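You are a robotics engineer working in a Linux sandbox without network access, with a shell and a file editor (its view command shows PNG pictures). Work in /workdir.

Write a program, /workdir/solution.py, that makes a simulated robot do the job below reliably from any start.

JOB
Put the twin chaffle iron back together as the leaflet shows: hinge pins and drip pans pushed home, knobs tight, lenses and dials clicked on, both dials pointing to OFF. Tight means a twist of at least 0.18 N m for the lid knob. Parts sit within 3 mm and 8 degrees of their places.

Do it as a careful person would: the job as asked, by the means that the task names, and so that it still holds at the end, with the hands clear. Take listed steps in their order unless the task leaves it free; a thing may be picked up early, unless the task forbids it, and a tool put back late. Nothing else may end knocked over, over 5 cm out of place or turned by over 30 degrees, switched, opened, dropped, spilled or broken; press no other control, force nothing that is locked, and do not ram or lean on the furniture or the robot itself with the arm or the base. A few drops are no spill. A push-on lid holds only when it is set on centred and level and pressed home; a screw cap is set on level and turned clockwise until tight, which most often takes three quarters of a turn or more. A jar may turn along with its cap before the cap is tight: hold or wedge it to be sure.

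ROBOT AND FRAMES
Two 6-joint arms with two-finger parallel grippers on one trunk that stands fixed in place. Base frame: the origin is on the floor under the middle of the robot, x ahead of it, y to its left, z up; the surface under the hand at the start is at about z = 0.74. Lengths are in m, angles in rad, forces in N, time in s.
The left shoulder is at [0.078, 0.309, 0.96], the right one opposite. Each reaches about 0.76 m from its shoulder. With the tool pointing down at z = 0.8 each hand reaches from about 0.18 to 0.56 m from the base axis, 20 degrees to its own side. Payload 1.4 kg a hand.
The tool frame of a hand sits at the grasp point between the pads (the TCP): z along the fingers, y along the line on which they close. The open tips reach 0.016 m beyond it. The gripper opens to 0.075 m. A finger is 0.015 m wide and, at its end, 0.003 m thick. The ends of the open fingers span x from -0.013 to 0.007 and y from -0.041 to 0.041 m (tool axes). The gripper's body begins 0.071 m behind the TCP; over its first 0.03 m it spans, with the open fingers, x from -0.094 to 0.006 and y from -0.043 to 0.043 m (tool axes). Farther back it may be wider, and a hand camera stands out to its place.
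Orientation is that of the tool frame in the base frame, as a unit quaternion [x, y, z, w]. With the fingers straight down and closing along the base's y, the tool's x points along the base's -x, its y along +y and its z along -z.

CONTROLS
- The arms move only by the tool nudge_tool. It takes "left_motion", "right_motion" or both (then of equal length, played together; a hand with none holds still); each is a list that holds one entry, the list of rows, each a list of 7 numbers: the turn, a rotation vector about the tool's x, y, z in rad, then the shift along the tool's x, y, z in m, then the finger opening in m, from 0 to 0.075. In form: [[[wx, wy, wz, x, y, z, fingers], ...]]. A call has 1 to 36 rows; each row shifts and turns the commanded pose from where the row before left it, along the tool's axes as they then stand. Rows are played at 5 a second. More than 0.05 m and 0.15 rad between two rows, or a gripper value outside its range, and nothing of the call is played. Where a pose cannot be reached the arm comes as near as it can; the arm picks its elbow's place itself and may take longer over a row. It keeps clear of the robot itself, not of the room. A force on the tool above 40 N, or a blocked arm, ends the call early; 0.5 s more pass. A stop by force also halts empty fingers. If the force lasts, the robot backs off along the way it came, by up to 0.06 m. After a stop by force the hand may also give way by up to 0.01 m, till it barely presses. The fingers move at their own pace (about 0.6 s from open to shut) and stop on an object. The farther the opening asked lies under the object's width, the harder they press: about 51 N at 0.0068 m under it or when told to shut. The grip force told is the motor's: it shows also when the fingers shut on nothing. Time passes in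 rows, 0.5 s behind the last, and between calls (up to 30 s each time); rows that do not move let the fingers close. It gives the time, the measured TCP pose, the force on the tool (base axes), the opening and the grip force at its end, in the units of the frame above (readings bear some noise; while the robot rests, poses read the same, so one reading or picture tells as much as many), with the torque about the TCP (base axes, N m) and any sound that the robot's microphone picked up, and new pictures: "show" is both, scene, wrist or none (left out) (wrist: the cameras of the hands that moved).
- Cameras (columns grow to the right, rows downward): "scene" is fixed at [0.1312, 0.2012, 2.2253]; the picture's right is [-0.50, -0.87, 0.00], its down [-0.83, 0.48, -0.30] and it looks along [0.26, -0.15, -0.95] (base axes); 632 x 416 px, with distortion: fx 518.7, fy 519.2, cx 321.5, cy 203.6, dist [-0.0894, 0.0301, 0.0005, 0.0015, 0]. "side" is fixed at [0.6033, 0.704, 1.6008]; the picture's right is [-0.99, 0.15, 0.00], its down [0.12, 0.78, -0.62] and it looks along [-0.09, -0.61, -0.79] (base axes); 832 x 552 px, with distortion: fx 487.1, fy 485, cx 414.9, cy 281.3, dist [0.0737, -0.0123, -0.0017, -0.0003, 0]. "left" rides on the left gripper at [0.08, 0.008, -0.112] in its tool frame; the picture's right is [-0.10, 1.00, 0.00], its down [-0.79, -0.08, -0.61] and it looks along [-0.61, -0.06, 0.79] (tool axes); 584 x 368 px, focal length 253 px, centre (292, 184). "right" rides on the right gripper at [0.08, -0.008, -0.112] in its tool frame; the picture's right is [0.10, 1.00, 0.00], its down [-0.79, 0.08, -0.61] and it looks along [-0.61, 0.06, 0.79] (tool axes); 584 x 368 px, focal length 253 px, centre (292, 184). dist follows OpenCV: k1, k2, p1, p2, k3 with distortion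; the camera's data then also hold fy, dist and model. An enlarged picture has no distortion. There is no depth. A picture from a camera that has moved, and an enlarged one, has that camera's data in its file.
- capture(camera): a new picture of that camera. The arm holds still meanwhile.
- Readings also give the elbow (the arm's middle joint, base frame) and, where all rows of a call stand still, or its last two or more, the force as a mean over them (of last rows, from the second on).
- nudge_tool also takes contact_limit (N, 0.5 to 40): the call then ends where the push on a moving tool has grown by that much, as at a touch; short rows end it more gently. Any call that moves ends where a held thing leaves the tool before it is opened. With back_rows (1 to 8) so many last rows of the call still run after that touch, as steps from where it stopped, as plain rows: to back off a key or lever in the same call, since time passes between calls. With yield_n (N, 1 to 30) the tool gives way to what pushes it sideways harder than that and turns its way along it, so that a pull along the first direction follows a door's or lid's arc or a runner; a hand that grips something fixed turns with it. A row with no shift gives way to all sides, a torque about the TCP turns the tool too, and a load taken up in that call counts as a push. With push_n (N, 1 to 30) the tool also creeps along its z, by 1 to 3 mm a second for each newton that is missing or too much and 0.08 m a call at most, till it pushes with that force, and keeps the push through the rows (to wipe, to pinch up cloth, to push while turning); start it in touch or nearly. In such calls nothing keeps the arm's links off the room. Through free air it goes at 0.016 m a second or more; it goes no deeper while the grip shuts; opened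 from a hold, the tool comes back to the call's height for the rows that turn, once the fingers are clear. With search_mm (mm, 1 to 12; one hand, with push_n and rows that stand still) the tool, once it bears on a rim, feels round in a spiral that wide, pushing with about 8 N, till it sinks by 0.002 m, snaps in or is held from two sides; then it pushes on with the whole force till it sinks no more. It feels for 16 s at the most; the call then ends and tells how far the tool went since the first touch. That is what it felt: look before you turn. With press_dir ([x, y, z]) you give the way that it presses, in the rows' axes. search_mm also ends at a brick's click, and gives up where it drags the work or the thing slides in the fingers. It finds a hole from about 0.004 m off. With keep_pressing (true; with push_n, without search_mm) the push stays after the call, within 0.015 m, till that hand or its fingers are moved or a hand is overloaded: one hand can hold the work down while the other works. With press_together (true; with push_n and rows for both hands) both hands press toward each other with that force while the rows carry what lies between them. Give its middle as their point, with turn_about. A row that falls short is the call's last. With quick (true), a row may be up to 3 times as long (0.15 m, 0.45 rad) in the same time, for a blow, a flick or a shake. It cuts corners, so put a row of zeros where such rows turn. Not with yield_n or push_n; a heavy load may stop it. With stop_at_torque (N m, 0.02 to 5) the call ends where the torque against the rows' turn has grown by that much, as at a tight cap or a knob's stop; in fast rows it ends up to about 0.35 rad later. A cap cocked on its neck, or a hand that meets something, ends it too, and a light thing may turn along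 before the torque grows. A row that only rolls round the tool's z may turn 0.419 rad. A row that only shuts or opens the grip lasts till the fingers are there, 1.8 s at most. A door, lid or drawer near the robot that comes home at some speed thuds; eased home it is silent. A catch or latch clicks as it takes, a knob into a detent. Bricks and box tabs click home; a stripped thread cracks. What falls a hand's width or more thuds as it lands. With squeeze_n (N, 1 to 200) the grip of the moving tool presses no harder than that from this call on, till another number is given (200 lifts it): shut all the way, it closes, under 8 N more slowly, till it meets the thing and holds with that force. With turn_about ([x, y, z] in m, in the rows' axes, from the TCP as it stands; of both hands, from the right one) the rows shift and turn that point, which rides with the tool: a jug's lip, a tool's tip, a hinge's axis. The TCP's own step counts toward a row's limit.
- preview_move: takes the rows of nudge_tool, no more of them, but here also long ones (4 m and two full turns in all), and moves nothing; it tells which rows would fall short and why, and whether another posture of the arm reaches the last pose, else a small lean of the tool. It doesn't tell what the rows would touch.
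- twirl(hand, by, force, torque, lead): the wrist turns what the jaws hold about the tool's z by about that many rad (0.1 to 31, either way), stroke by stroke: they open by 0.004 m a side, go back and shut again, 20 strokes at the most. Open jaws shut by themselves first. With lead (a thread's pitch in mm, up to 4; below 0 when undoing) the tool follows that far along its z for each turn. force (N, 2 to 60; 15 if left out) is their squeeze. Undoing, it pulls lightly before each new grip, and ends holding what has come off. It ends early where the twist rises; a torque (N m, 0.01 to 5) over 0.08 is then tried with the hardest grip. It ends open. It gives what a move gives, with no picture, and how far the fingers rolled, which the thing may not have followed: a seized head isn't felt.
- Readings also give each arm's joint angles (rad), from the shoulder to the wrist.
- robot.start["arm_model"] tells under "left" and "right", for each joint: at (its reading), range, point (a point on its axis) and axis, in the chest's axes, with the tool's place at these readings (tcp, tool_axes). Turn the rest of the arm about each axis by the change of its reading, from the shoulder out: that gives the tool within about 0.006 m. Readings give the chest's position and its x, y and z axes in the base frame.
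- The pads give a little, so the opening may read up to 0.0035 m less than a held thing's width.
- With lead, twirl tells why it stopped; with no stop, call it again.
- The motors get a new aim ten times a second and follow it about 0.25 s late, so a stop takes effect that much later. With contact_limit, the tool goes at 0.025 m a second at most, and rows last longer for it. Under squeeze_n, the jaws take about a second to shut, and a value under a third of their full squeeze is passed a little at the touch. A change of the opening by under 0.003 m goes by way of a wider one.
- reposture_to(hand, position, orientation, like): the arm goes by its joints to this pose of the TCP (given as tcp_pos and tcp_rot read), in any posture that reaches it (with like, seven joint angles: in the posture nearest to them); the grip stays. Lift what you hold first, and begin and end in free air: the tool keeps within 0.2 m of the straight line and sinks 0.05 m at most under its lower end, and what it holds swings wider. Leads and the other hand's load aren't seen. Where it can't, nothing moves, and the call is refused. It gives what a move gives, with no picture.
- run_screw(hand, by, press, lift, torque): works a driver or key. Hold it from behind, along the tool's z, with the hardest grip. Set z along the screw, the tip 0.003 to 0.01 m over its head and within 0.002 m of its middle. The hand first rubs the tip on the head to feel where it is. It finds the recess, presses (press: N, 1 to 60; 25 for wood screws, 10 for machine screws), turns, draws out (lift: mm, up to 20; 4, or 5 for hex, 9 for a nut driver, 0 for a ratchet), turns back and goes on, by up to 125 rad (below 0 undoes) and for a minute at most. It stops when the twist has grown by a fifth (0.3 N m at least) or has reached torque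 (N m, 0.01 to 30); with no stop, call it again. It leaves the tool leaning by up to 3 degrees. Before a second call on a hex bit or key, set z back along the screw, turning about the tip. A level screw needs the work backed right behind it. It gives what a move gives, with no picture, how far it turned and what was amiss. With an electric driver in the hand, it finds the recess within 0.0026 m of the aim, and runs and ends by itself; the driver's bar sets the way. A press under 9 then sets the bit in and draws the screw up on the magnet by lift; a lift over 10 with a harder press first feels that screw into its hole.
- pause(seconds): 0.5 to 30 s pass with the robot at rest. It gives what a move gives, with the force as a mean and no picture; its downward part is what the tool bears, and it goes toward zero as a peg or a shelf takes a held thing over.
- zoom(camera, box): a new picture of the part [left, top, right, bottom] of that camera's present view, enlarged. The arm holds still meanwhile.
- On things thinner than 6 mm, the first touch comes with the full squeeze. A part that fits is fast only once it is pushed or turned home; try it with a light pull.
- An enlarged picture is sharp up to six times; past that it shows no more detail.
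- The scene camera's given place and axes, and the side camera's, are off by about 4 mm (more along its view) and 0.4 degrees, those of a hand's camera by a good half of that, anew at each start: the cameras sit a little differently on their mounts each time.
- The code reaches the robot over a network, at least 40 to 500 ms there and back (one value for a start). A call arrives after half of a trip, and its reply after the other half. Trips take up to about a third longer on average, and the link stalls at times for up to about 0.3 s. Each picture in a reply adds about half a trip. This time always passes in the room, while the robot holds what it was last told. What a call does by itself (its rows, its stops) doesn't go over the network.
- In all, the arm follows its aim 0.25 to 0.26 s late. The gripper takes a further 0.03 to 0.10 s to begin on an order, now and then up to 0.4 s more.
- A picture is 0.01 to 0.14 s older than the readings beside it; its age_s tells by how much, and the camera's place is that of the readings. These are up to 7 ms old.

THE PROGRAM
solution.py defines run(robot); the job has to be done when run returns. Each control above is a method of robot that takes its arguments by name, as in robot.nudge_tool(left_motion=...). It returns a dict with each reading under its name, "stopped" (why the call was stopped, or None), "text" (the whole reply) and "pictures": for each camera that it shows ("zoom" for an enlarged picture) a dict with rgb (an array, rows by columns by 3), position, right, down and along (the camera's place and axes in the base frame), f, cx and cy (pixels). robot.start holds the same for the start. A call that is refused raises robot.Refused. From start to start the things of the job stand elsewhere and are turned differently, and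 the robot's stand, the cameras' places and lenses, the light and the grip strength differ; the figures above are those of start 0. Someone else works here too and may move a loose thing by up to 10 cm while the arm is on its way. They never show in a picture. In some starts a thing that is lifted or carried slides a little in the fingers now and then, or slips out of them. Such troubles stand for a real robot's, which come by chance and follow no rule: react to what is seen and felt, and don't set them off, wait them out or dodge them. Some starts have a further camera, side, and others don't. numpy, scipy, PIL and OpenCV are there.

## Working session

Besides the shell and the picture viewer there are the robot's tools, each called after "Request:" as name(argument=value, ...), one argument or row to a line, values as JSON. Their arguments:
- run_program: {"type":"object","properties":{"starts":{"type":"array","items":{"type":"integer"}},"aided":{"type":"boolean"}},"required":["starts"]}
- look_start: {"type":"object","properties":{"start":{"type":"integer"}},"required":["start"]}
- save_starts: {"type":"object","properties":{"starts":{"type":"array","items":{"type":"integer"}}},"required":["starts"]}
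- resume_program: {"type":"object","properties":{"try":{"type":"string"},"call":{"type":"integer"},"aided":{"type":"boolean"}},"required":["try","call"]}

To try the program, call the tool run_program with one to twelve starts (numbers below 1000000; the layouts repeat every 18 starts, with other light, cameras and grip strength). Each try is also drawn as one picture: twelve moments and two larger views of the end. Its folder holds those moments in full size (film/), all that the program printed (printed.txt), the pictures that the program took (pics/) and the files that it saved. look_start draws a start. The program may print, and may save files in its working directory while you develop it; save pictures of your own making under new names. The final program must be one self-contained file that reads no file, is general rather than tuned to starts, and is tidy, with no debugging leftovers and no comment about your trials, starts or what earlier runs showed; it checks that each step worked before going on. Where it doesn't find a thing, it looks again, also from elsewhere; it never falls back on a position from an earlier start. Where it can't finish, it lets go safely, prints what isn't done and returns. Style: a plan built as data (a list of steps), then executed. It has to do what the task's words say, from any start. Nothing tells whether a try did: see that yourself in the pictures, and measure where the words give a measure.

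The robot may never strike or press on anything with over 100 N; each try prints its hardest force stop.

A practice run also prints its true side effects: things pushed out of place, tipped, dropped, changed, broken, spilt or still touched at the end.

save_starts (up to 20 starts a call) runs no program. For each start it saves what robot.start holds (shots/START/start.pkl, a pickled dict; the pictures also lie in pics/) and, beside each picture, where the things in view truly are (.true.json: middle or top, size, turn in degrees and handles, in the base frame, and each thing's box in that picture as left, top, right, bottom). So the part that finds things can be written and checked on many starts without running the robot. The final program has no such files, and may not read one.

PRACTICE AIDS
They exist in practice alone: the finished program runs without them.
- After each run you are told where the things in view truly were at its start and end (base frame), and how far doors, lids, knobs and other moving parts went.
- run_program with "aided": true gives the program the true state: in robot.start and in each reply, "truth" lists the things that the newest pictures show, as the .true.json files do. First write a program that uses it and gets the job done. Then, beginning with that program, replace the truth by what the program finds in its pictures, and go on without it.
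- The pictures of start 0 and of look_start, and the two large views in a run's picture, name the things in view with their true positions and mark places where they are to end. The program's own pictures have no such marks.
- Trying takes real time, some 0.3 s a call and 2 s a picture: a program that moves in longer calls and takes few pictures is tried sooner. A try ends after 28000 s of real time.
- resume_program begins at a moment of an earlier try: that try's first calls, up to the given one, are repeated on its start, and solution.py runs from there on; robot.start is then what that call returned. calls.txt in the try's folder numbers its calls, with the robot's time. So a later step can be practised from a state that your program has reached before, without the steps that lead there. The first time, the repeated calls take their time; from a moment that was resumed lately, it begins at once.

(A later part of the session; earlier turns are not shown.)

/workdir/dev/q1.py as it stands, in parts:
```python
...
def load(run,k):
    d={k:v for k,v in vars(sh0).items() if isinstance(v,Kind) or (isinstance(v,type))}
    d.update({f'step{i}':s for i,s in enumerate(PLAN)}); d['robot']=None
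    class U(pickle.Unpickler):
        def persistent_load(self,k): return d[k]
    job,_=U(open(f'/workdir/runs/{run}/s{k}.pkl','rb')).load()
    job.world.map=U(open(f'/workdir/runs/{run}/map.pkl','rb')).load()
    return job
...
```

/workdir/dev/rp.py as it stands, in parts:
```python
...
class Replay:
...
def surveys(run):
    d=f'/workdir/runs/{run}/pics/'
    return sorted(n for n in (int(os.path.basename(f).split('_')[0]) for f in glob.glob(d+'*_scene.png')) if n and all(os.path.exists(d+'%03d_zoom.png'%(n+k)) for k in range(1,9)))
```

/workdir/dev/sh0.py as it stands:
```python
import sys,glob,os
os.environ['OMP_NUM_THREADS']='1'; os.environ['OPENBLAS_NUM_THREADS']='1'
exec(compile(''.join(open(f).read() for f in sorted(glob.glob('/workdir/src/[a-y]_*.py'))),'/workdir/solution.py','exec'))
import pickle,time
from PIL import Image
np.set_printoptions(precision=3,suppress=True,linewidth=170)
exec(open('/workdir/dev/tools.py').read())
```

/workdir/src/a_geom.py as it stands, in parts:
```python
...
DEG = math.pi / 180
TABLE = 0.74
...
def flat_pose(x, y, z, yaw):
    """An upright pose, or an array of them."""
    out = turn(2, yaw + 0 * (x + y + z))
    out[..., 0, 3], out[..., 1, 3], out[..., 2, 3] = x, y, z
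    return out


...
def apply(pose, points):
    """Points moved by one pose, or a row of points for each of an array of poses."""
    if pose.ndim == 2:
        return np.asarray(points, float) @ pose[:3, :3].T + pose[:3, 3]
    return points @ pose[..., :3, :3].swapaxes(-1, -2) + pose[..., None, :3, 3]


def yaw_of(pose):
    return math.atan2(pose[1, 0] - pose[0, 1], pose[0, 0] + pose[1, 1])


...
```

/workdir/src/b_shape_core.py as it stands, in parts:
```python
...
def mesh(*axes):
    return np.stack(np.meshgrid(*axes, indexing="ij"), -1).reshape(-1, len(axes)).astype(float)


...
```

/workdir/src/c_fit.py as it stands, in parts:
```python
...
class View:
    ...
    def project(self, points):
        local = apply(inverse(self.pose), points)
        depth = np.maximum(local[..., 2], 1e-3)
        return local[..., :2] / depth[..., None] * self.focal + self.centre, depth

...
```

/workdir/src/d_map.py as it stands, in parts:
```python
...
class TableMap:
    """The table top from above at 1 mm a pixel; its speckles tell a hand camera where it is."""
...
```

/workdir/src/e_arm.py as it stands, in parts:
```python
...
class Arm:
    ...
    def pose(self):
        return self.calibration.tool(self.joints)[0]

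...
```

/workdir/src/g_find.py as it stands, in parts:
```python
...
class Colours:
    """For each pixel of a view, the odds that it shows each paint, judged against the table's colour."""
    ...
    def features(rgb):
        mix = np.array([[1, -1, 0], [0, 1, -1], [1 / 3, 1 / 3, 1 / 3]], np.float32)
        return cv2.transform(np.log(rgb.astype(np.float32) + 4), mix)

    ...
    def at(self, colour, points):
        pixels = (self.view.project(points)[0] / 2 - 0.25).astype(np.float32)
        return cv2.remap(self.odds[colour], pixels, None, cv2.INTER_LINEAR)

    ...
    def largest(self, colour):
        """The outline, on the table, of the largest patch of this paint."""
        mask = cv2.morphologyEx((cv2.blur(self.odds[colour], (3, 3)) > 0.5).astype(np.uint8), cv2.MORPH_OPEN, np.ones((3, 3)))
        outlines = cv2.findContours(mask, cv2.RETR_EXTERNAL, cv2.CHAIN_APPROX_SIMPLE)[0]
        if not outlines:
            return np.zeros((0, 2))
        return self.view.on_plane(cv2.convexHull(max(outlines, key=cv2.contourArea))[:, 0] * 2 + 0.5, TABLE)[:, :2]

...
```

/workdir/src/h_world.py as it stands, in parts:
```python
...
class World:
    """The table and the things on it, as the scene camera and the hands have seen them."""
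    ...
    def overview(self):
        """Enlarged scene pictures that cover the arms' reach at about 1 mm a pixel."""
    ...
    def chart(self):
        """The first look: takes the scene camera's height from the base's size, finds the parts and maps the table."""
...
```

```bash
cd /workdir; cat src/g_find.py; ls runs/043_start108/pics | head -20; cat dev/rp.py
```

```text
# ---------------------------------------------------------------- finding things by colour and outline

class Colours:
    """For each pixel of a view, the odds that it shows each paint, judged against the table's colour."""
    PAINTS = {"table": ((0, 0, -0.25), (0.045, 0.055, 0.4)), "black": ((-0.11, -0.19, -1.2), (0.1, 0.11, 0.38)),
              "steel": ((-0.115, -0.175, -0.25), (0.05, 0.06, 0.35)), "white": ((-0.1, -0.115, 0.27), (0.05, 0.06, 0.22)),
              "copper": ((0.43, 0.5, -0.7), (0.17, 0.17, 0.45)), "amber": ((0.6, 1.1, -0.6), (0.2, 0.35, 0.45)),
              "teal": ((-0.95, -0.15, -0.5), (0.3, 0.12, 0.4)), "yellow": ((0.1, 1.0, -0.3), (0.11, 0.35, 0.4))}
    LOOKS_LIKE = {"black": ("steel", 0.75), "white": ("steel", 0.75), "steel": ("white", 0.9), "amber": ("copper", 0.7),
                  "copper": ("amber", 0.7)}

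    def __init__(self, view, reference):
        self.view = view
        small = self.features(cv2.resize(view.rgb, tuple(view.size // 2), interpolation=cv2.INTER_AREA)) - reference
        odds = {name: np.exp(-0.5 * (((small - np.float32(mean)) / np.float32(sd)) ** 2).sum(2)) * float(0.01 / np.prod(sd)) ** 0.3
                for name, (mean, sd) in self.PAINTS.items()}
        total = sum(odds.values()) + 0.002
        odds.update({name: odds[name] + share * odds[other] for name, (other, share) in self.LOOKS_LIKE.items()})
        self.odds = {name: (value / total).astype(np.float32) for name, value in odds.items()}

    @staticmethod
    def features(rgb):
        mix = np.array([[1, -1, 0], [0, 1, -1], [1 / 3, 1 / 3, 1 / 3]], np.float32)
        return cv2.transform(np.log(rgb.astype(np.float32) + 4), mix)

    def rule_out(self, mask):
        """Nothing more is to be found in these pixels, and a thing may lie next to them."""
        mask = cv2.resize(mask, tuple(self.view.size // 2), interpolation=cv2.INTER_NEAREST) > 0
        for name, odds in self.odds.items():
            odds[mask] = 0.7 if name == "table" else 0.0

    def at(self, colour, points):
        pixels = (self.view.project(points)[0] / 2 - 0.25).astype(np.float32)
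        return cv2.remap(self.odds[colour], pixels, None, cv2.INTER_LINEAR)

    def rate(self, shape, poses):
        """How well a shape's spots and its surroundings agree with the picture, at each of the poses."""
        odds = {colour: self.at(colour, apply(poses, points)) for colour, points in shape.spots.items()}
        return (0.3 + 0.7 * odds.pop("table").mean(1)) * np.hstack(list(odds.values())).mean(1)

    def best_place(self, kind, height):
        """The upright pose at this height where the kind's spots agree best, and how well."""
        random = np.random.default_rng(0)
        colour, spots = next(iter(kind.shape.spots.items()))
        seeds = np.argwhere(cv2.blur(self.odds[colour], (3, 3)) > 0.5)[:, ::-1]
        if not len(seeds):
            return np.eye(4), 0.0
        seeds = self.view.on_plane(seeds[random.integers(len(seeds), size=9000)] * 2 + 0.5, height + spots[0, 2])
        yaws = random.uniform(-math.pi, math.pi, len(seeds))
        draws = np.c_[seeds[:, :2] - apply(turn(2, yaws), spots[:1])[:, 0, :2], yaws]
        scatter = np.r_[[max(3 * MM, 0.08 * kind.shape.radius)] * 2, 10 * DEG]
        for keep in (240, 120, 60, 30, 15, 8, 1):
            scores = self.rate(kind.shape, flat_pose(draws[:, 0], draws[:, 1], height, draws[:, 2]))
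            best, scatter = draws[np.argsort(-scores)[:keep]], 0.8 * scatter
            draws = np.vstack([best, np.resize(best, (1500, 3)) + scatter * random.normal(size=(1500, 3))])
        return flat_pose(best[0, 0], best[0, 1], height, best[0, 2]), scores.max()

    def likely_turns(self, kind, pose):
        """The few poses, turned about the upright from a given one, at which the kind's spots agree well."""
        poses = pose @ turn(2, np.arange(0, 360, 3) * DEG)
        scores = self.rate(kind.shape, poses)
        peaks = (scores == maximum_filter1d(scores, 21, mode="wrap")) & (scores > 0.7 * scores.max())
        return poses[peaks][np.argsort(-scores[peaks])[:3]]

    def largest(self, colour):
        """The outline, on the table, of the largest patch of this paint."""
        mask = cv2.morphologyEx((cv2.blur(self.odds[colour], (3, 3)) > 0.5).astype(np.uint8), cv2.MORPH_OPEN, np.ones((3, 3)))
        outlines = cv2.findContours(mask, cv2.RETR_EXTERNAL, cv2.CHAIN_APPROX_SIMPLE)[0]
        if not outlines:
            return np.zeros((0, 2))
        return self.view.on_plane(cv2.convexHull(max(outlines, key=cv2.contourArea))[:, 0] * 2 + 0.5, TABLE)[:, :2]

    def table_top(self):
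        """The table's outline, cut back to the straight near edge and sides at which its paint begins most sharply."""
        xs, ys = np.arange(0.1, 0.9, 0.004), np.arange(-0.84, 0.84, 0.004)
        grid, frames, edges = mesh(xs, ys, [0]), flat_pose(0, 0, TABLE, np.arange(-8, 8.1, 0.5) * DEG), []
        for frame in frames:
            odds = self.at("table", apply(frame, grid).reshape(len(xs), len(ys), 3))
            ahead, aside = np.gradient(odds.mean(1)), np.gradient(odds.mean(0))
            edges.append((ahead.max(), xs[ahead.argmax()], ys[aside.argmax()], ys[aside.argmin()], frame[:2, :2]))
        _, near, right, left, axes = max(edges, key=lambda edge: edge[0])
        corners = np.clip(self.largest("table") @ axes, (near, right), (np.inf, left)) @ axes.T
        if len(corners) < 3 or np.ptp(corners, axis=0).min() < 0.3:
            raise Setback("the table is not in view")
        return corners[ConvexHull(corners).vertices]


def darkness(view, pose, radius):
    """How much darker than the face around it a hole of this radius (mm) shows, at about a pose's origin."""
    def shade(middles, radii):
        points = middles[:, None] + np.vstack([around(radius, 0, 16) for radius in radii])
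        pixels = view.project(apply(pose, points * MM))[0].astype(np.float32)
        return np.log(np.median(cv2.remap(view.rgb, pixels, None, cv2.INTER_LINEAR)[..., 0], axis=1) + 4)

    return shade(np.zeros((1, 3)), (radius + 1.5, radius + 2.5))[0] - shade(around(1.2, 0, 8), (0.3 * radius, 0.6 * radius)).min()


def pointing(views, pose):
    """A dial's pose turned so that its y axis runs along the red pointer; None if no view shows that from above."""
    angles = np.arange(0, 360, 2) * DEG
    strokes = apply(pose @ turn(2, angles), mesh([0], np.linspace(5, 12, 8), [17.7]) * MM)
    redness = 0
    for view in views:
        pixels = view.project(strokes)[0]
        if view.inside(pixels).all() and unit(view.pose[:3, 3] - strokes[0, 0]) @ pose[:3, 2] > 0.64:
            red = Colours.features(cv2.remap(view.rgb, pixels.astype(np.float32), None, cv2.INTER_LINEAR))[..., 0].mean(1)
            redness = redness + red - np.median(red)
    if np.max(redness) < 0.07:
        return None
    weight = np.maximum(redness - 0.5 * redness.max(), 0) * (np.abs(wrap(angles - angles[redness.argmax()])) < 30 * DEG)
    return pose @ turn(2, np.angle(weight @ np.exp(1j * angles)))
000_left.json
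000_left.png
000_right.json
000_right.png
000_scene.json
000_scene.png
000_side.json
000_side.png
003_scene.json
003_scene.png
004_zoom.json
004_zoom.png
005_zoom.json
005_zoom.png
006_zoom.json
006_zoom.png
007_zoom.json
007_zoom.png
008_zoom.json
008_zoom.png
"""replay of saved pictures as a robot"""
from q1 import *
import json
class Replay:
    def __init__(s, run, first): s.d=f'/workdir/runs/{run}/pics/'; s.n=first
    def pic(s, kind):
        f=s.d+'%03d_%s'%(s.n,kind); j=json.load(open(f+'.json')); s.n+=1
        j['rgb']=np.array(Image.open(f+'.png').convert('RGB')); return {'pictures':{kind:j}}
    def capture(s,camera): return s.pic(camera)
    def zoom(s,camera,box): return s.pic('zoom')
def surveys(run):
    d=f'/workdir/runs/{run}/pics/'
    return sorted(n for n in (int(os.path.basename(f).split('_')[0]) for f in glob.glob(d+'*_scene.png')) if n and all(os.path.exists(d+'%03d_zoom.png'%(n+k)) for k in range(1,9)))
```

View /workdir/runs/043_start108/film.png

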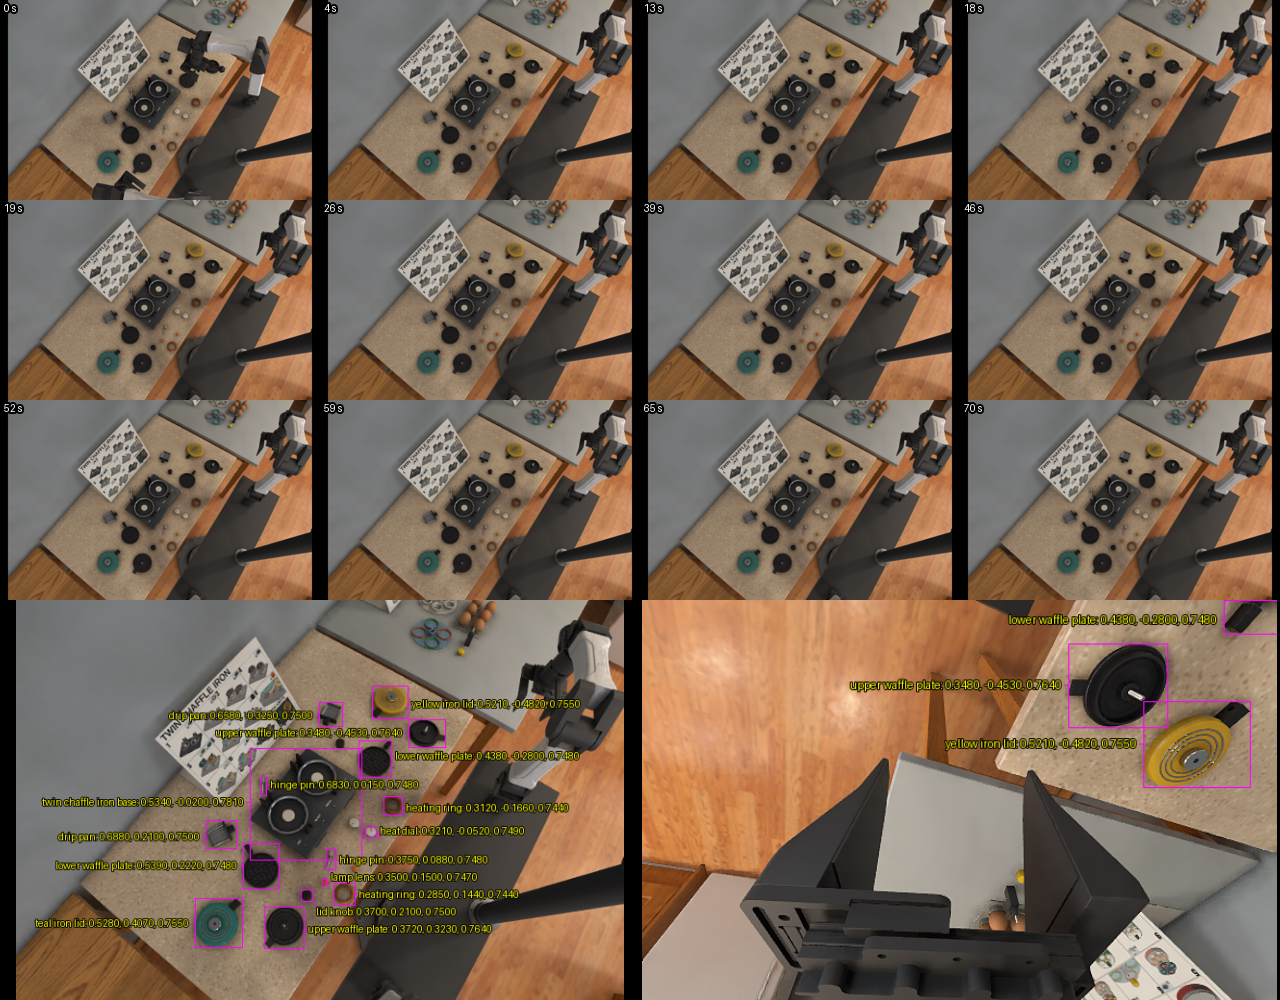

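```bash
cd /workdir/dev; cat q1.py; cat > u1.py <<'EOF'
from rp import *
import sys
run=sys.argv[1]
n=surveys(run)[0] if surveys(run) else 3
W=World(Replay(run,n)); v=TableMap(W.overview()).view
middle = v.project(mesh(np.linspace(0.3, 0.7, 60), np.linspace(-0.45, 0.45, 120), [TABLE]))[0].astype(int)
ref=np.median(Colours.features(v.rgb[None, middle[:, 1], middle[:, 0]])[0], 0)
c=Colours(v,ref)
xs, ys = np.arange(0.1, 0.9, 0.004), np.arange(-0.84, 0.84, 0.004)
grid, frames, edges = mesh(xs, ys, [0]), flat_pose(0, 0, TABLE, np.arange(-8, 8.1, 0.5) * DEG), []
for frame in frames:
    odds = c.at("table", apply(frame, grid).reshape(len(xs), len(ys), 3))
    ahead, aside = np.gradient(odds.mean(1)), np.gradient(odds.mean(0))
    edges.append((ahead.max(), xs[ahead.argmax()], ys[aside.argmax()], ys[aside.argmin()]))
print(max(edges), ref); print(c.largest('table').round(2).tolist())
o=cv2.cvtColor((c.odds['table']*255).astype(np.uint8),cv2.COLOR_GRAY2RGB)
cv2.imwrite('/tmp/a.png',np.hstack([cv2.resize(v.rgb,o.shape[1::-1]),o])[...,::-1])
EOF
python3 u1.py 043_start108
```

```text
from sh0 import *
import sh0, builtins
sh0.note=lambda *a:None
def load(run,k):
    d={k:v for k,v in vars(sh0).items() if isinstance(v,Kind) or (isinstance(v,type))}
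    d.update({f'step{i}':s for i,s in enumerate(PLAN)}); d['robot']=None
    class U(pickle.Unpickler):
        def persistent_load(self,k): return d[k]
    job,_=U(open(f'/workdir/runs/{run}/s{k}.pkl','rb')).load()
    job.world.map=U(open(f'/workdir/runs/{run}/map.pkl','rb')).load()
    return job
if __name__=='__main__':
    J=load('031_start4',16); P=J.planner; st=PLAN[14]; print(st)
    for h in J.hands:
        g=st.kind.grips; tools=J.world.base.pose@st.seat@g.poses
        room=h.calibration.room(tools); c=P.best_seat_costs(h,st,J.world.solids())
        i=np.argsort(c)[:8]; print(h.name,i,c[i],room[i], J.world.gaps(tools[i],hand_balls(0.036),J.world.solids())*1e3)
(np.float32(0.28077456), np.float64(0.24800000000000014), np.float64(-0.6159999999999998), np.float64(0.5720000000000013)) [0.174 0.208 4.552]
[[0.25, 0.42], [0.25, 0.46], [0.25, 0.47], [0.32, 0.53], [0.34, 0.55], [0.36, 0.56], [0.38, 0.57], [0.39, 0.57], [0.4, 0.58], [0.9, 0.59], [0.9, 0.59], [0.93, 0.58], [0.93, 0.58], [0.94, 0.55], [0.94, -0.38], [0.94, -0.6], [0.94, -0.61], [0.91, -0.61], [0.9, -0.62], [0.9, -0.62], [0.26, -0.61], [0.25, -0.61], [0.25, -0.5], [0.25, -0.34], [0.25, 0.3]]
```

View /tmp/a.png

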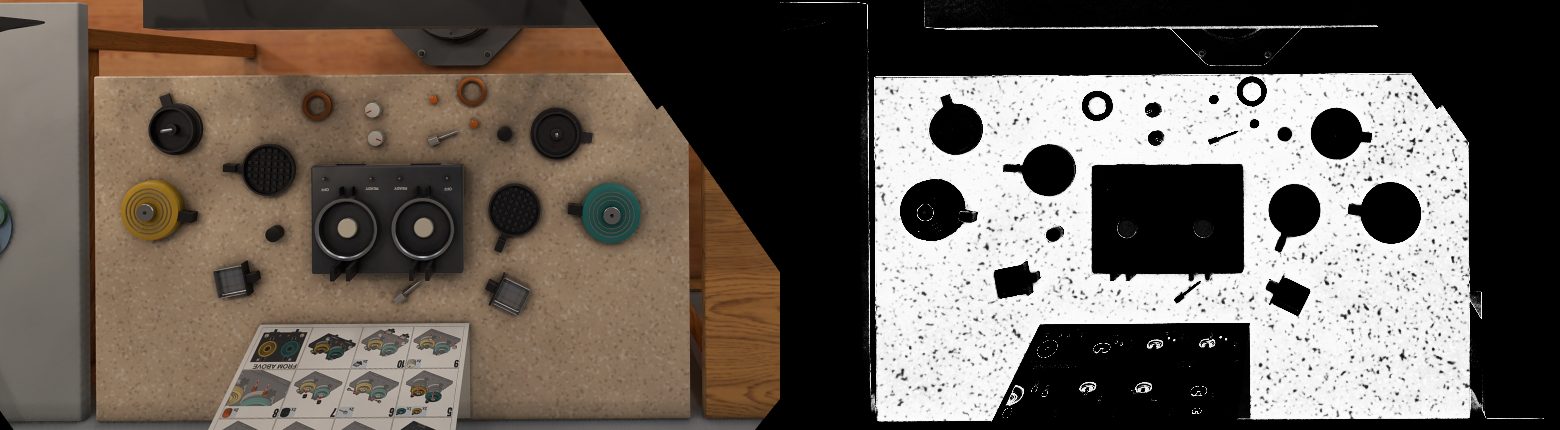

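```bash
cd /workdir/dev; cat sh0.py; cat > u2.py <<'EOF'
from rp import *
import sys, traceback
run=sys.argv[1]
W=World(Replay(run,3))
try: W.chart(); print([(t.kind.name,t.pose[:2,3].round(3).tolist()) for t in W.things])
except Exception: traceback.print_exc()
print(W.eye, W.top)
EOF
python3 u2.py 043_start108; cat ../src/d_map.py | head -60
```

```text
import sys,glob,os
os.environ['OMP_NUM_THREADS']='1'; os.environ['OPENBLAS_NUM_THREADS']='1'
exec(compile(''.join(open(f).read() for f in sorted(glob.glob('/workdir/src/[a-y]_*.py'))),'/workdir/solution.py','exec'))
import pickle,time
from PIL import Image
np.set_printoptions(precision=3,suppress=True,linewidth=170)
exec(open('/workdir/dev/tools.py').read())
[[-0.817 -0.536  0.212  0.245]
 [-0.576  0.76  -0.3    0.29 ]
 [ 0.    -0.368 -0.93   1.864]
 [ 0.     0.     0.     1.   ]] [[ 0.941 -0.378]
 [ 0.936  0.55 ]
 [ 0.934  0.577]
 [ 0.933  0.579]
 [ 0.903  0.58 ]
 [ 0.397  0.575]
 [ 0.387  0.575]
 [ 0.377  0.571]
 [ 0.365  0.562]
 [ 0.345  0.548]
 [ 0.317  0.528]
 [ 0.253  0.466]
 [ 0.248  0.462]
 [ 0.247  0.416]
 [ 0.247  0.304]
 [ 0.251 -0.341]
 [ 0.253 -0.504]
 [ 0.255 -0.61 ]
 [ 0.257 -0.612]
 [ 0.9   -0.608]
 [ 0.912 -0.608]
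 [ 0.939 -0.606]
 [ 0.941 -0.604]]


# ---------------------------------------------------------------- the table top as a map

class TableMap:
    """The table top from above at 1 mm a pixel; its speckles tell a hand camera where it is."""
    LOW, SIZE = np.array([0.1, -0.8]), np.array([860, 1560])
    PATCH, PATCHES = 14, 60

    def __init__(self, views):
        total = np.zeros((*self.SIZE[::-1], 4), np.float32)
        for view in views:
            fade = np.minimum.outer(*[np.minimum(np.arange(n), np.arange(n)[::-1]) for n in view.size[::-1]])
            fade = np.minimum(fade, 20).astype(np.float32)[..., None]
            total += self.flatten(view, np.dstack([view.rgb * fade, fade]), (0, 0), self.SIZE)
        self.rgb = (total[..., :3] / np.maximum(total[..., 3:], 1e-3)).astype(np.uint8)
        self.speckles = self.bare = None
        eye = views[0].pose[:3, 3]
        row, column = (eye[:2] - self.LOW) / MM + 0.5
        self.view = View({"rgb": self.rgb.swapaxes(0, 1), "f": (eye[2] - TABLE) / MM, "cx": column, "cy": row,
                          "position": eye, "right": (0, 1, 0), "down": (1, 0, 0), "along": (0, 0, -1)})

    def flatten(self, view, image, corner, size):
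        back = inverse(view.pose)
        lens = np.array([[view.focal, 0, view.centre[0]], [0, view.focal, view.centre[1]], [0, 0, 1]])
        origin = apply(back, np.r_[self.LOW + np.array(corner) * MM, TABLE])
        warp = lens @ np.column_stack([back[:3, 0] * MM, back[:3, 1] * MM, origin])
        return cv2.warpPerspective(image, warp, tuple(map(int, size)), flags=cv2.INTER_LINEAR | cv2.WARP_INVERSE_MAP)

    def learn(self, bare):
        """Takes the speckles from where the table is bare."""
        self.bare = cv2.erode(bare.astype(np.uint8), np.ones((5, 5), np.uint8))
        self.speckles = self.grain(self.rgb, self.bare)

    @staticmethod
    def grain(rgb, mask):
        mask = mask.astype(np.float32)
        level = np.log(cv2.transform(rgb.astype(np.float32), np.ones((1, 3))) + 30) * mask
        fine, coarse = (cv2.GaussianBlur(level, (0, 0), s) / (cv2.GaussianBlur(mask, (0, 0), s) + 1e-4) for s in (1, 4))
        return np.clip((fine - coarse) * mask, -0.08, 0.08)

    def matches(self, view, mask, reach):
        """Pairs of points: where patches seem to lie by the view's pose, and where the map has them."""
        half = self.PATCH + (4 if reach > 8 else 0)
        foot, radius = (view.pose[:2, 3] - self.LOW) / MM, min(3.2 * (view.pose[2, 3] - TABLE), 0.36) / MM
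        low = np.clip(foot - radius, reach, self.SIZE - reach).astype(int)
        size = np.clip(foot + radius, reach, self.SIZE - reach).astype(int) - low
        if size.min() < 4 * half:
            return np.zeros((0, 3)), np.zeros((0, 2))
        valid = (self.flatten(view, mask, low, size) > 250).astype(np.uint8)
        valid &= cv2.circle(np.zeros_like(valid), tuple(map(int, foot - low)), int(radius), 1, -1)
        valid &= self.bare[low[1]:low[1] + size[1], low[0]:low[0] + size[0]]
        cover = cv2.blur(valid.astype(np.float32), (2 * half + 1,) * 2, borderType=cv2.BORDER_CONSTANT)
        spots = np.argwhere(cover[half:-half:half, half:-half:half] > 0.7)[:, ::-1] * half + half
        spots = spots[np.unique(np.linspace(0, len(spots) - 1, min(len(spots), self.PATCHES)).astype(int))]
        grain = self.grain(self.flatten(view, view.rgb, low, size), valid)
        seem, true = [], []
        for u, v in spots:
            x, y = low + (u, v)
            window = self.speckles[y - half - reach:y + half + reach + 1, x - half - reach:x + half + reach + 1]Traceback (most recent call last):
  File "/workdir/dev/u2.py", line 5, in <module>
    try: W.chart(); print([(t.kind.name,t.pose[:2,3].round(3).tolist()) for t in W.things])
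         ~~~~~~~^^
  File "/workdir/solution.py", line 1588, in chart
    self.map.learn((self.table_mask(view) & ~view.covered(self.solids(), 3)).T > 0)
    ^^^^^^^^^^^^^^^^^^^^^^^^^^
  File "/workdir/solution.py", line 1595, in survey
    if pose is None:
              ^^^^^^
  File "/workdir/solution.py", line 1544, in colours_on_table
    paper = colours.largest("white")
               ^^^^^^^^^^^^^^^^^^^
  File "/workdir/solution.py", line 1355, in table_top
    raise Setback("the table is not in view")
sh0.Setback: the table is not in view
```

```bash
cd /workdir/dev; cat > u3.py <<'EOF'
from rp import *
import sys, traceback
run=sys.argv[1]
W=World(Replay(run,3))
try: W.chart()
except Exception: pass
v=W.map.view; c=Colours(v,W.table_colour); print(W.table_colour, W.eye[2,3], W.wide.pose[2,3])
xs, ys = np.arange(0.1, 0.9, 0.004), np.arange(-0.84, 0.84, 0.004)
grid, frames, edges = mesh(xs, ys, [0]), flat_pose(0, 0, TABLE, np.arange(-8, 8.1, 0.5) * DEG), []
for frame in frames:
    odds = c.at("table", apply(frame, grid).reshape(len(xs), len(ys), 3))
    ahead, aside = np.gradient(odds.mean(1)), np.gradient(odds.mean(0))
    edges.append((round(float(ahead.max()),3), xs[ahead.argmax()].round(3), ys[aside.argmax()].round(3), ys[aside.argmin()].round(3), round(yaw_of(frame)/DEG,1)))
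print(*[[float(x) for x in e] for e in sorted(edges)[-5:]],sep='\n'); print(c.largest('table').round(2).tolist())
o=cv2.cvtColor((c.odds['table']*255).astype(np.uint8),cv2.COLOR_GRAY2RGB)
cv2.imwrite('/tmp/a.png',np.hstack([cv2.resize(v.rgb,o.shape[1::-1]),o])[...,::-1])
EOF
python3 u3.py 043_start108
```

```text
[0.174 0.208 4.551] 1.8643353029179577 1.8582
[0.127, 0.244, -0.628, 0.564, 1.5]
[0.153, 0.248, -0.612, 0.584, -0.5]
[0.202, 0.248, -0.624, 0.568, 1.0]
[0.27, 0.248, -0.616, 0.58, 0.0]
[0.282, 0.248, -0.62, -0.628, 0.5]
[[0.25, 0.45], [0.25, 0.46], [0.32, 0.53], [0.37, 0.57], [0.37, 0.57], [0.39, 0.58], [0.9, 0.59], [0.91, 0.59], [0.94, 0.58], [0.94, 0.5], [0.94, -0.38], [0.94, -0.61], [0.94, -0.61], [0.91, -0.62], [0.9, -0.62], [0.26, -0.62], [0.25, -0.61], [0.25, -0.51], [0.25, -0.34], [0.25, 0.3]]
```

```bash
cd /workdir; ls runs/043_start107/pics | grep png | tail -70 | tr '\n' ' '; cat dev/pp.py
```

```text
818_right.png 819_zoom.png 821_right.png 822_zoom.png 824_right.png 825_zoom.png 828_right.png 829_zoom.png 831_right.png 832_zoom.png 834_right.png 835_zoom.png 837_right.png 838_zoom.png 840_right.png 841_zoom.png 843_right.png 844_zoom.png 848_right.png 849_zoom.png 854_left.png 855_zoom.png 857_left.png 858_zoom.png 861_left.png 862_zoom.png 865_left.png 866_zoom.png 869_left.png 870_zoom.png 882_right.png 883_zoom.png 885_right.png 886_zoom.png 891_right.png 892_zoom.png 895_right.png 896_zoom.png 899_right.png 900_zoom.png 911_right.png 912_zoom.png 914_right.png 915_zoom.png 919_right.png 920_zoom.png 925_right.png 926_zoom.png 929_right.png 930_zoom.png 944_zoom.png 945_zoom.png 948_left.png 949_zoom.png 951_left.png 952_zoom.png 957_left.png 958_zoom.png 961_left.png 962_zoom.png 972_left.png 973_zoom.png 975_left.png 976_zoom.png 980_left.png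 981_zoom.png 985_left.png 986_zoom.png 989_left.png 990_zoom.png import sys,glob,cv2,numpy as np
R='/workdir/runs/'+sys.argv[1]
L=[cv2.resize(cv2.imread(glob.glob(R+'/pics/%03d_*.png'%int(n))[0]),(584,368)) for n in sys.argv[2:]]
for i,n in zip(L,sys.argv[2:]): cv2.putText(i,n,(5,20),0,0.6,(0,255,255),1)
L+=[0*L[0]]*(-len(L)%2)
cv2.imwrite('/tmp/a.png',np.vstack([np.hstack(L[i:i+2]) for i in range(0,len(L),2)]))
```

View /workdir/runs/043_start107/film.png

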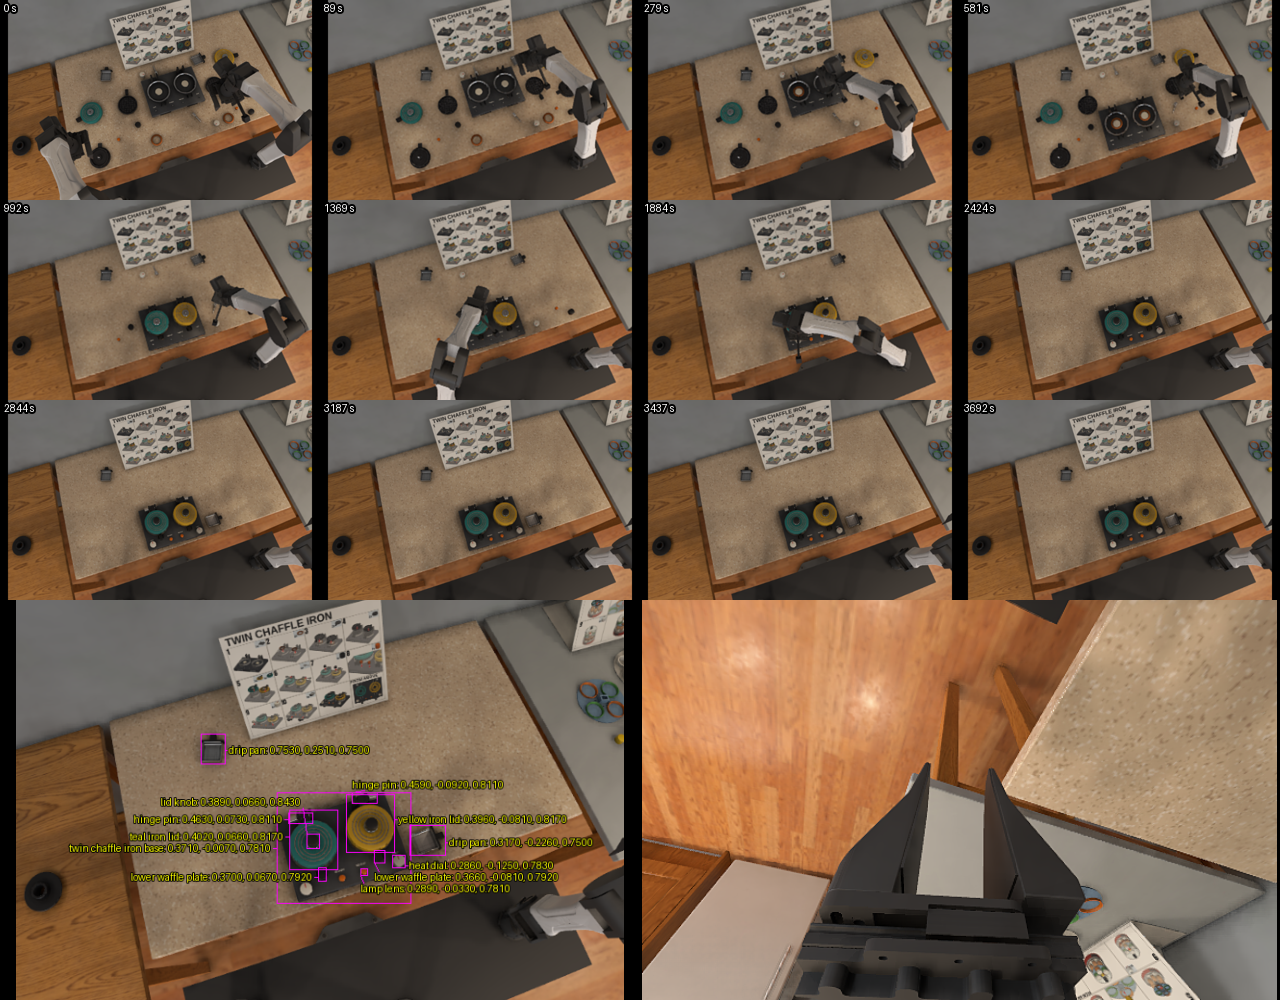

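```bash
cd /workdir; ls runs/043_start107/pics | grep png | sort -n | tail -130 | tr '\n' ' '; grep -c . runs/043_start107/calls.txt
```

```text
1373_zoom.png 1374_zoom.png 1377_right.png 1378_zoom.png 1381_scene.png 1382_zoom.png 1383_zoom.png 1384_zoom.png 1385_zoom.png 1386_zoom.png 1387_zoom.png 1388_zoom.png 1389_zoom.png 1390_zoom.png 1393_right.png 1394_zoom.png 1396_right.png 1397_zoom.png 1402_right.png 1403_zoom.png 1407_right.png 1408_zoom.png 1411_right.png 1412_zoom.png 1416_right.png 1417_zoom.png 1427_zoom.png 1428_zoom.png 1429_scene.png 1430_zoom.png 1431_zoom.png 1432_zoom.png 1433_zoom.png 1434_zoom.png 1435_zoom.png 1436_zoom.png 1437_zoom.png 1438_zoom.png 1441_right.png 1442_zoom.png 1445_scene.png 1446_zoom.png 1447_zoom.png 1448_zoom.png 1449_zoom.png 1450_zoom.png 1451_zoom.png 1452_zoom.png 1453_zoom.png 1454_zoom.png 1457_right.png 1458_zoom.png 1460_right.png 1461_zoom.png 1466_right.png 1467_zoom.png 1471_right.png 1472_zoom.png 1476_right.png 1477_zoom.png 1488_zoom.png 1489_zoom.png 1490_scene.png 1491_zoom.png 1492_zoom.png 1493_zoom.png 1494_zoom.png 1495_zoom.png 1496_zoom.png 1497_zoom.png 1498_zoom.png 1499_zoom.png 1502_right.png 1503_zoom.png 1506_scene.png 1507_zoom.png 1508_zoom.png 1509_zoom.png 1510_zoom.png 1511_zoom.png 1512_zoom.png 1513_zoom.png 1514_zoom.png 1515_zoom.png 1518_right.png 1519_zoom.png 1521_right.png 1522_zoom.png 1527_right.png 1528_zoom.png 1532_right.png 1533_zoom.png 1536_right.png 1537_zoom.png 1541_right.png 1542_zoom.png 1552_zoom.png 1553_zoom.png 1554_scene.png 1555_zoom.png 1556_zoom.png 1557_zoom.png 1558_zoom.png 1559_zoom.png 1560_zoom.png 1561_zoom.png 1562_zoom.png 1563_zoom.png 1566_right.png 1567_zoom.png 1570_scene.png 1571_zoom.png 1572_zoom.png 1573_zoom.png 1574_zoom.png 1575_zoom.png 1576_zoom.png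 1577_zoom.png 1578_zoom.png 1579_zoom.png 1582_right.png 1583_zoom.png 1585_right.png 1586_zoom.png 1591_right.png 1592_zoom.png 1596_right.png 1597_zoom.png 1601_right.png 1602_zoom.png 1554
```

```bash
cd /workdir; python3 dev/pp.py 043_start107 1402 1403 1407 1408 1471 1472 1536 1537
```

```text
(no output)
```

View /tmp/a.png

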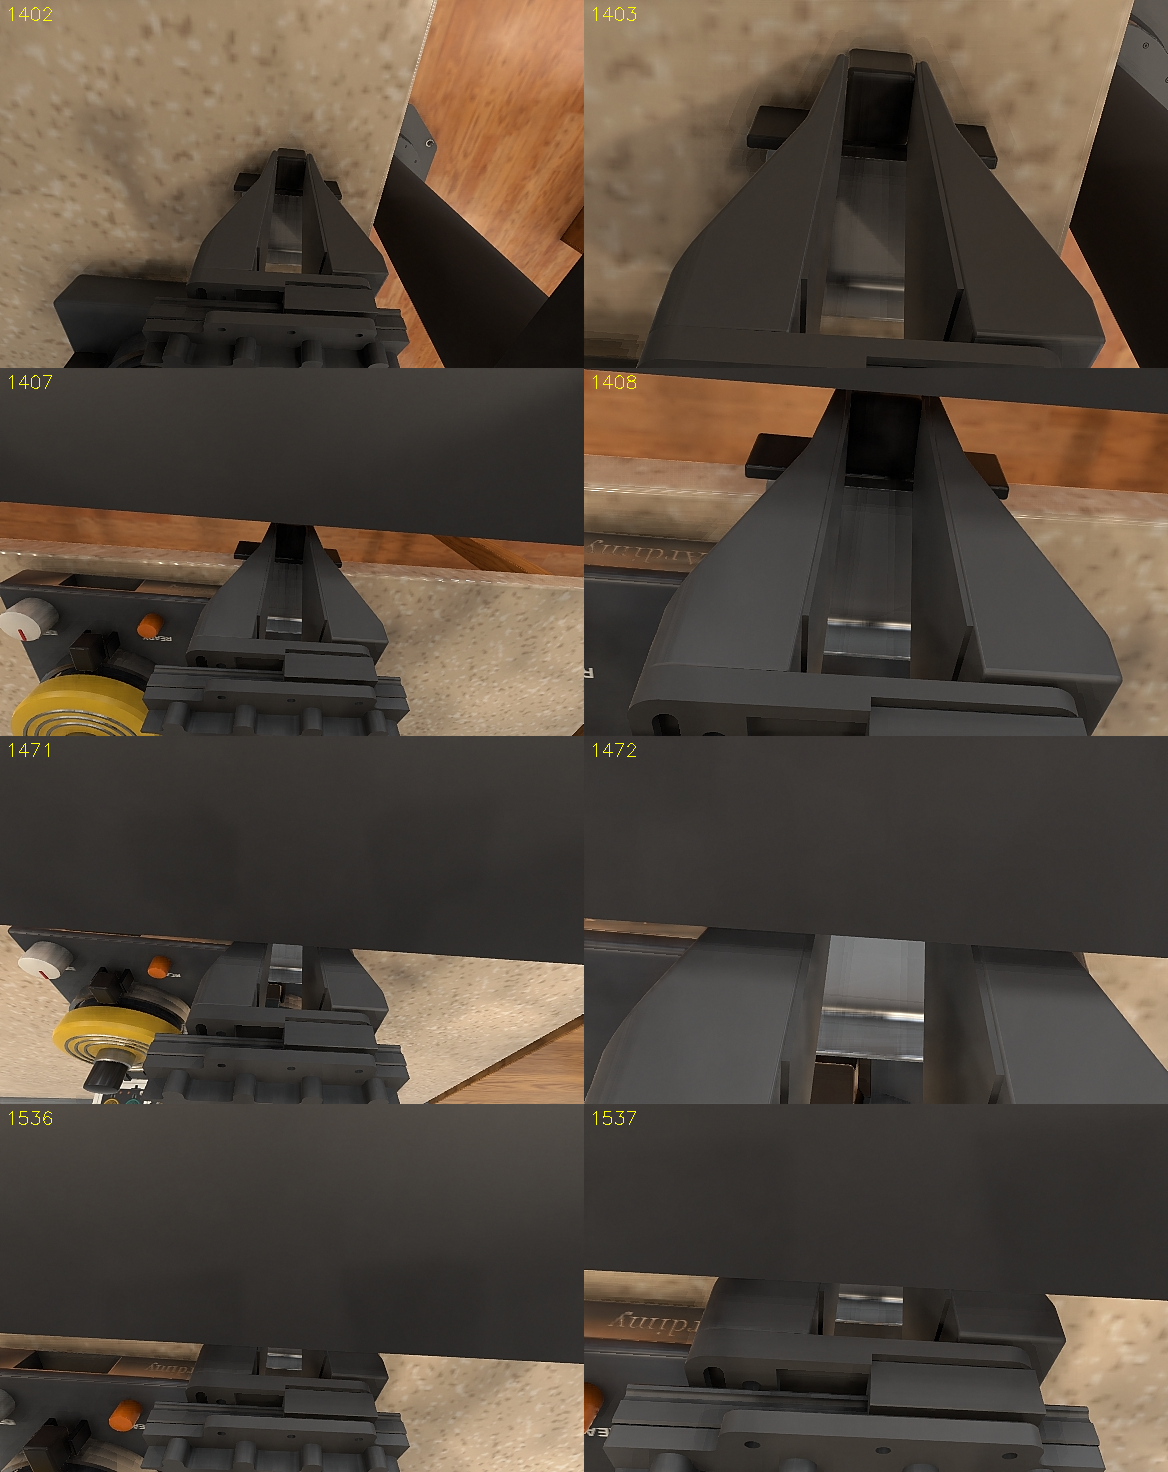

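```bash
cd /workdir; sed -n '/^def shoulder/,$p' src/a_geom.py; grep -n "def body_gap" -A25 src/*.py | head -5; for n in 1407 1471 1536 1596 1411; do python3 -c "
import json;j=json.load(open('runs/043_start107/pics/${n}_right.json'));print(j['position'],j['along'],j['down'])"; done
```

```text
def shoulder(side):
    """Side is 1 for the left arm and -1 for the right."""
    return np.array([0.06, 0.3 * side, 0.96])


def chain(side, joints):
    """Tool pose, joint positions and joint axes, for one row of joint angles or an array of them."""
    signs = np.array([-side, 1, 1, 1, -side, -side])
    angles, pose = signs * (joints - (0, 0, 0, 0, math.pi / 2, 0)), shift(shoulder(side))
    points, axes = np.zeros((2,) + angles.shape + (3,))
    for i, axis in enumerate(JOINT_AXES):
        points[..., i, :], axes[..., i, :] = pose[..., :3, 3], signs[i] * pose[..., :3, axis]
        pose = pose @ turn(axis, angles[..., i]) @ LINK_OFFSETS[i]
    return pose, points, axes


def jacobian(points, axes, at):
    return np.vstack([np.cross(axes, at - points).T, axes.T])


def solve_joints(side, poses):
    """Joint angles for one tool pose or an array of them; the arm is stretched toward what is out of reach."""
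    turns = poses[..., :3, :3]
    wrist = poses[..., :3, 3] - turns @ TOOL_OFFSET - shoulder(side)
    swing = np.arctan2(wrist[..., 1], wrist[..., 0])
    local = turn(2, -swing)[..., :3, :3] @ turns
    pitch = np.arctan2(local[..., 0, 2], local[..., 2, 2]) % (2 * math.pi)
    lean = -np.arcsin(np.clip(local[..., 1, 2], -1, 1))
    roll = np.arctan2(local[..., 1, 0], local[..., 1, 1])
    out = np.hypot(wrist[..., 0], wrist[..., 1]) - 0.02 - WRIST_LINK * np.sin(pitch)
    up = wrist[..., 2] - WRIST_LINK * np.cos(pitch)
    cosine = (out ** 2 + up ** 2 - UPPER_ARM ** 2 - FOREARM ** 2) / (2 * UPPER_ARM * FOREARM)
    elbow = np.arccos(np.clip(cosine, -1, math.cos(0.16)))
    lift = np.arctan2(out, up) - np.arctan2(FOREARM * np.sin(elbow), UPPER_ARM + FOREARM * np.cos(elbow))
    return np.stack([-side * swing, lift, elbow + ELBOW_BEND, pitch - lift - elbow - ELBOW_BEND,
                     math.pi / 2 - side * lean, -side * roll], -1)


def joint_room(joints):
    """How far the joints are from their ends (rad) and the arm from its full stretch (dm); negative if beyond."""
    room = np.minimum(joints - JOINT_LOW, JOINT_HIGH - joints).min(-1)
    return np.minimum(room, 10 * (UPPER_ARM + FOREARM) * (math.cos(0.08) - np.cos((joints[..., 2] - ELBOW_BEND) / 2)))


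def body_gap(tools):
    """How far the hand, at each tool pose, is from being held off by the arms' feet or the shelf that they stand on."""
    balls = [(x, side * y, z, radius) for side in (1, -1)
             for x, y, z, radius in ((-77, 48, -58, 18), (-4, 48, -58, 18), (82, 8, -125, 17), (-7, 39, 12, 2), (-25, 30, -24, 34))]
    balls = np.array(balls + [(-44, 0, -125, 45), (-44, 0, -185, 45)]) * MM
    x, y, z = np.moveaxis(apply(tools, balls[:, :3]), -1, 0)
    shelf = np.linalg.norm(np.maximum([x - 0.16, np.abs(y) - 0.432, z - 0.862], 0), axis=0)
    foot = np.maximum(np.hypot(x - 0.06, np.abs(y) - 0.3) - 0.055, z - 1.012)
    return (np.minimum(shelf, foot) - balls[:, 3]).min(-1)


def hand_turn(heading, tilt):
    """Fingers down with the camera at the back, leaning by tilt toward the heading."""
    return turn(2, heading) @ turn(1, -np.asarray(tilt, float)) @ POINTING_DOWN

src/a_geom.py:209:def body_gap(tools):
src/a_geom.py-210-    """How far the hand, at each tool pose, is from being held off by the arms' feet or the shelf that they stand on."""
src/a_geom.py-211-    balls = [(x, side * y, z, radius) for side in (1, -1)
src/a_geom.py-212-             for x, y, z, radius in ((-77, 48, -58, 18), (-4, 48, -58, 18), (82, 8, -125, 17), (-7, 39, 12, 2), (-25, 30, -24, 34))]
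src/a_geom.py-213-    balls = np.array(balls + [(-44, 0, -125, 45), (-44, 0, -185, 45)]) * MM
[0.1352, 0.0621, 0.9516] [0.4167, 0.0693, -0.9064] [0.9022, 0.0908, 0.4217]
[0.098, 0.0608, 0.925] [0.6579, 0.0792, -0.749] [0.7426, 0.0971, 0.6626]
[0.1274, 0.0592, 0.9114] [0.4019, 0.0764, -0.9125] [0.9083, 0.0926, 0.4078]
[0.1005, 0.0666, 0.9259] [0.6625, 0.0409, -0.748] [0.7436, 0.0844, 0.6633]
[0.1289, 0.0588, 0.9119] [0.3924, 0.073, -0.9169] [0.9129, 0.0911, 0.3979]
```

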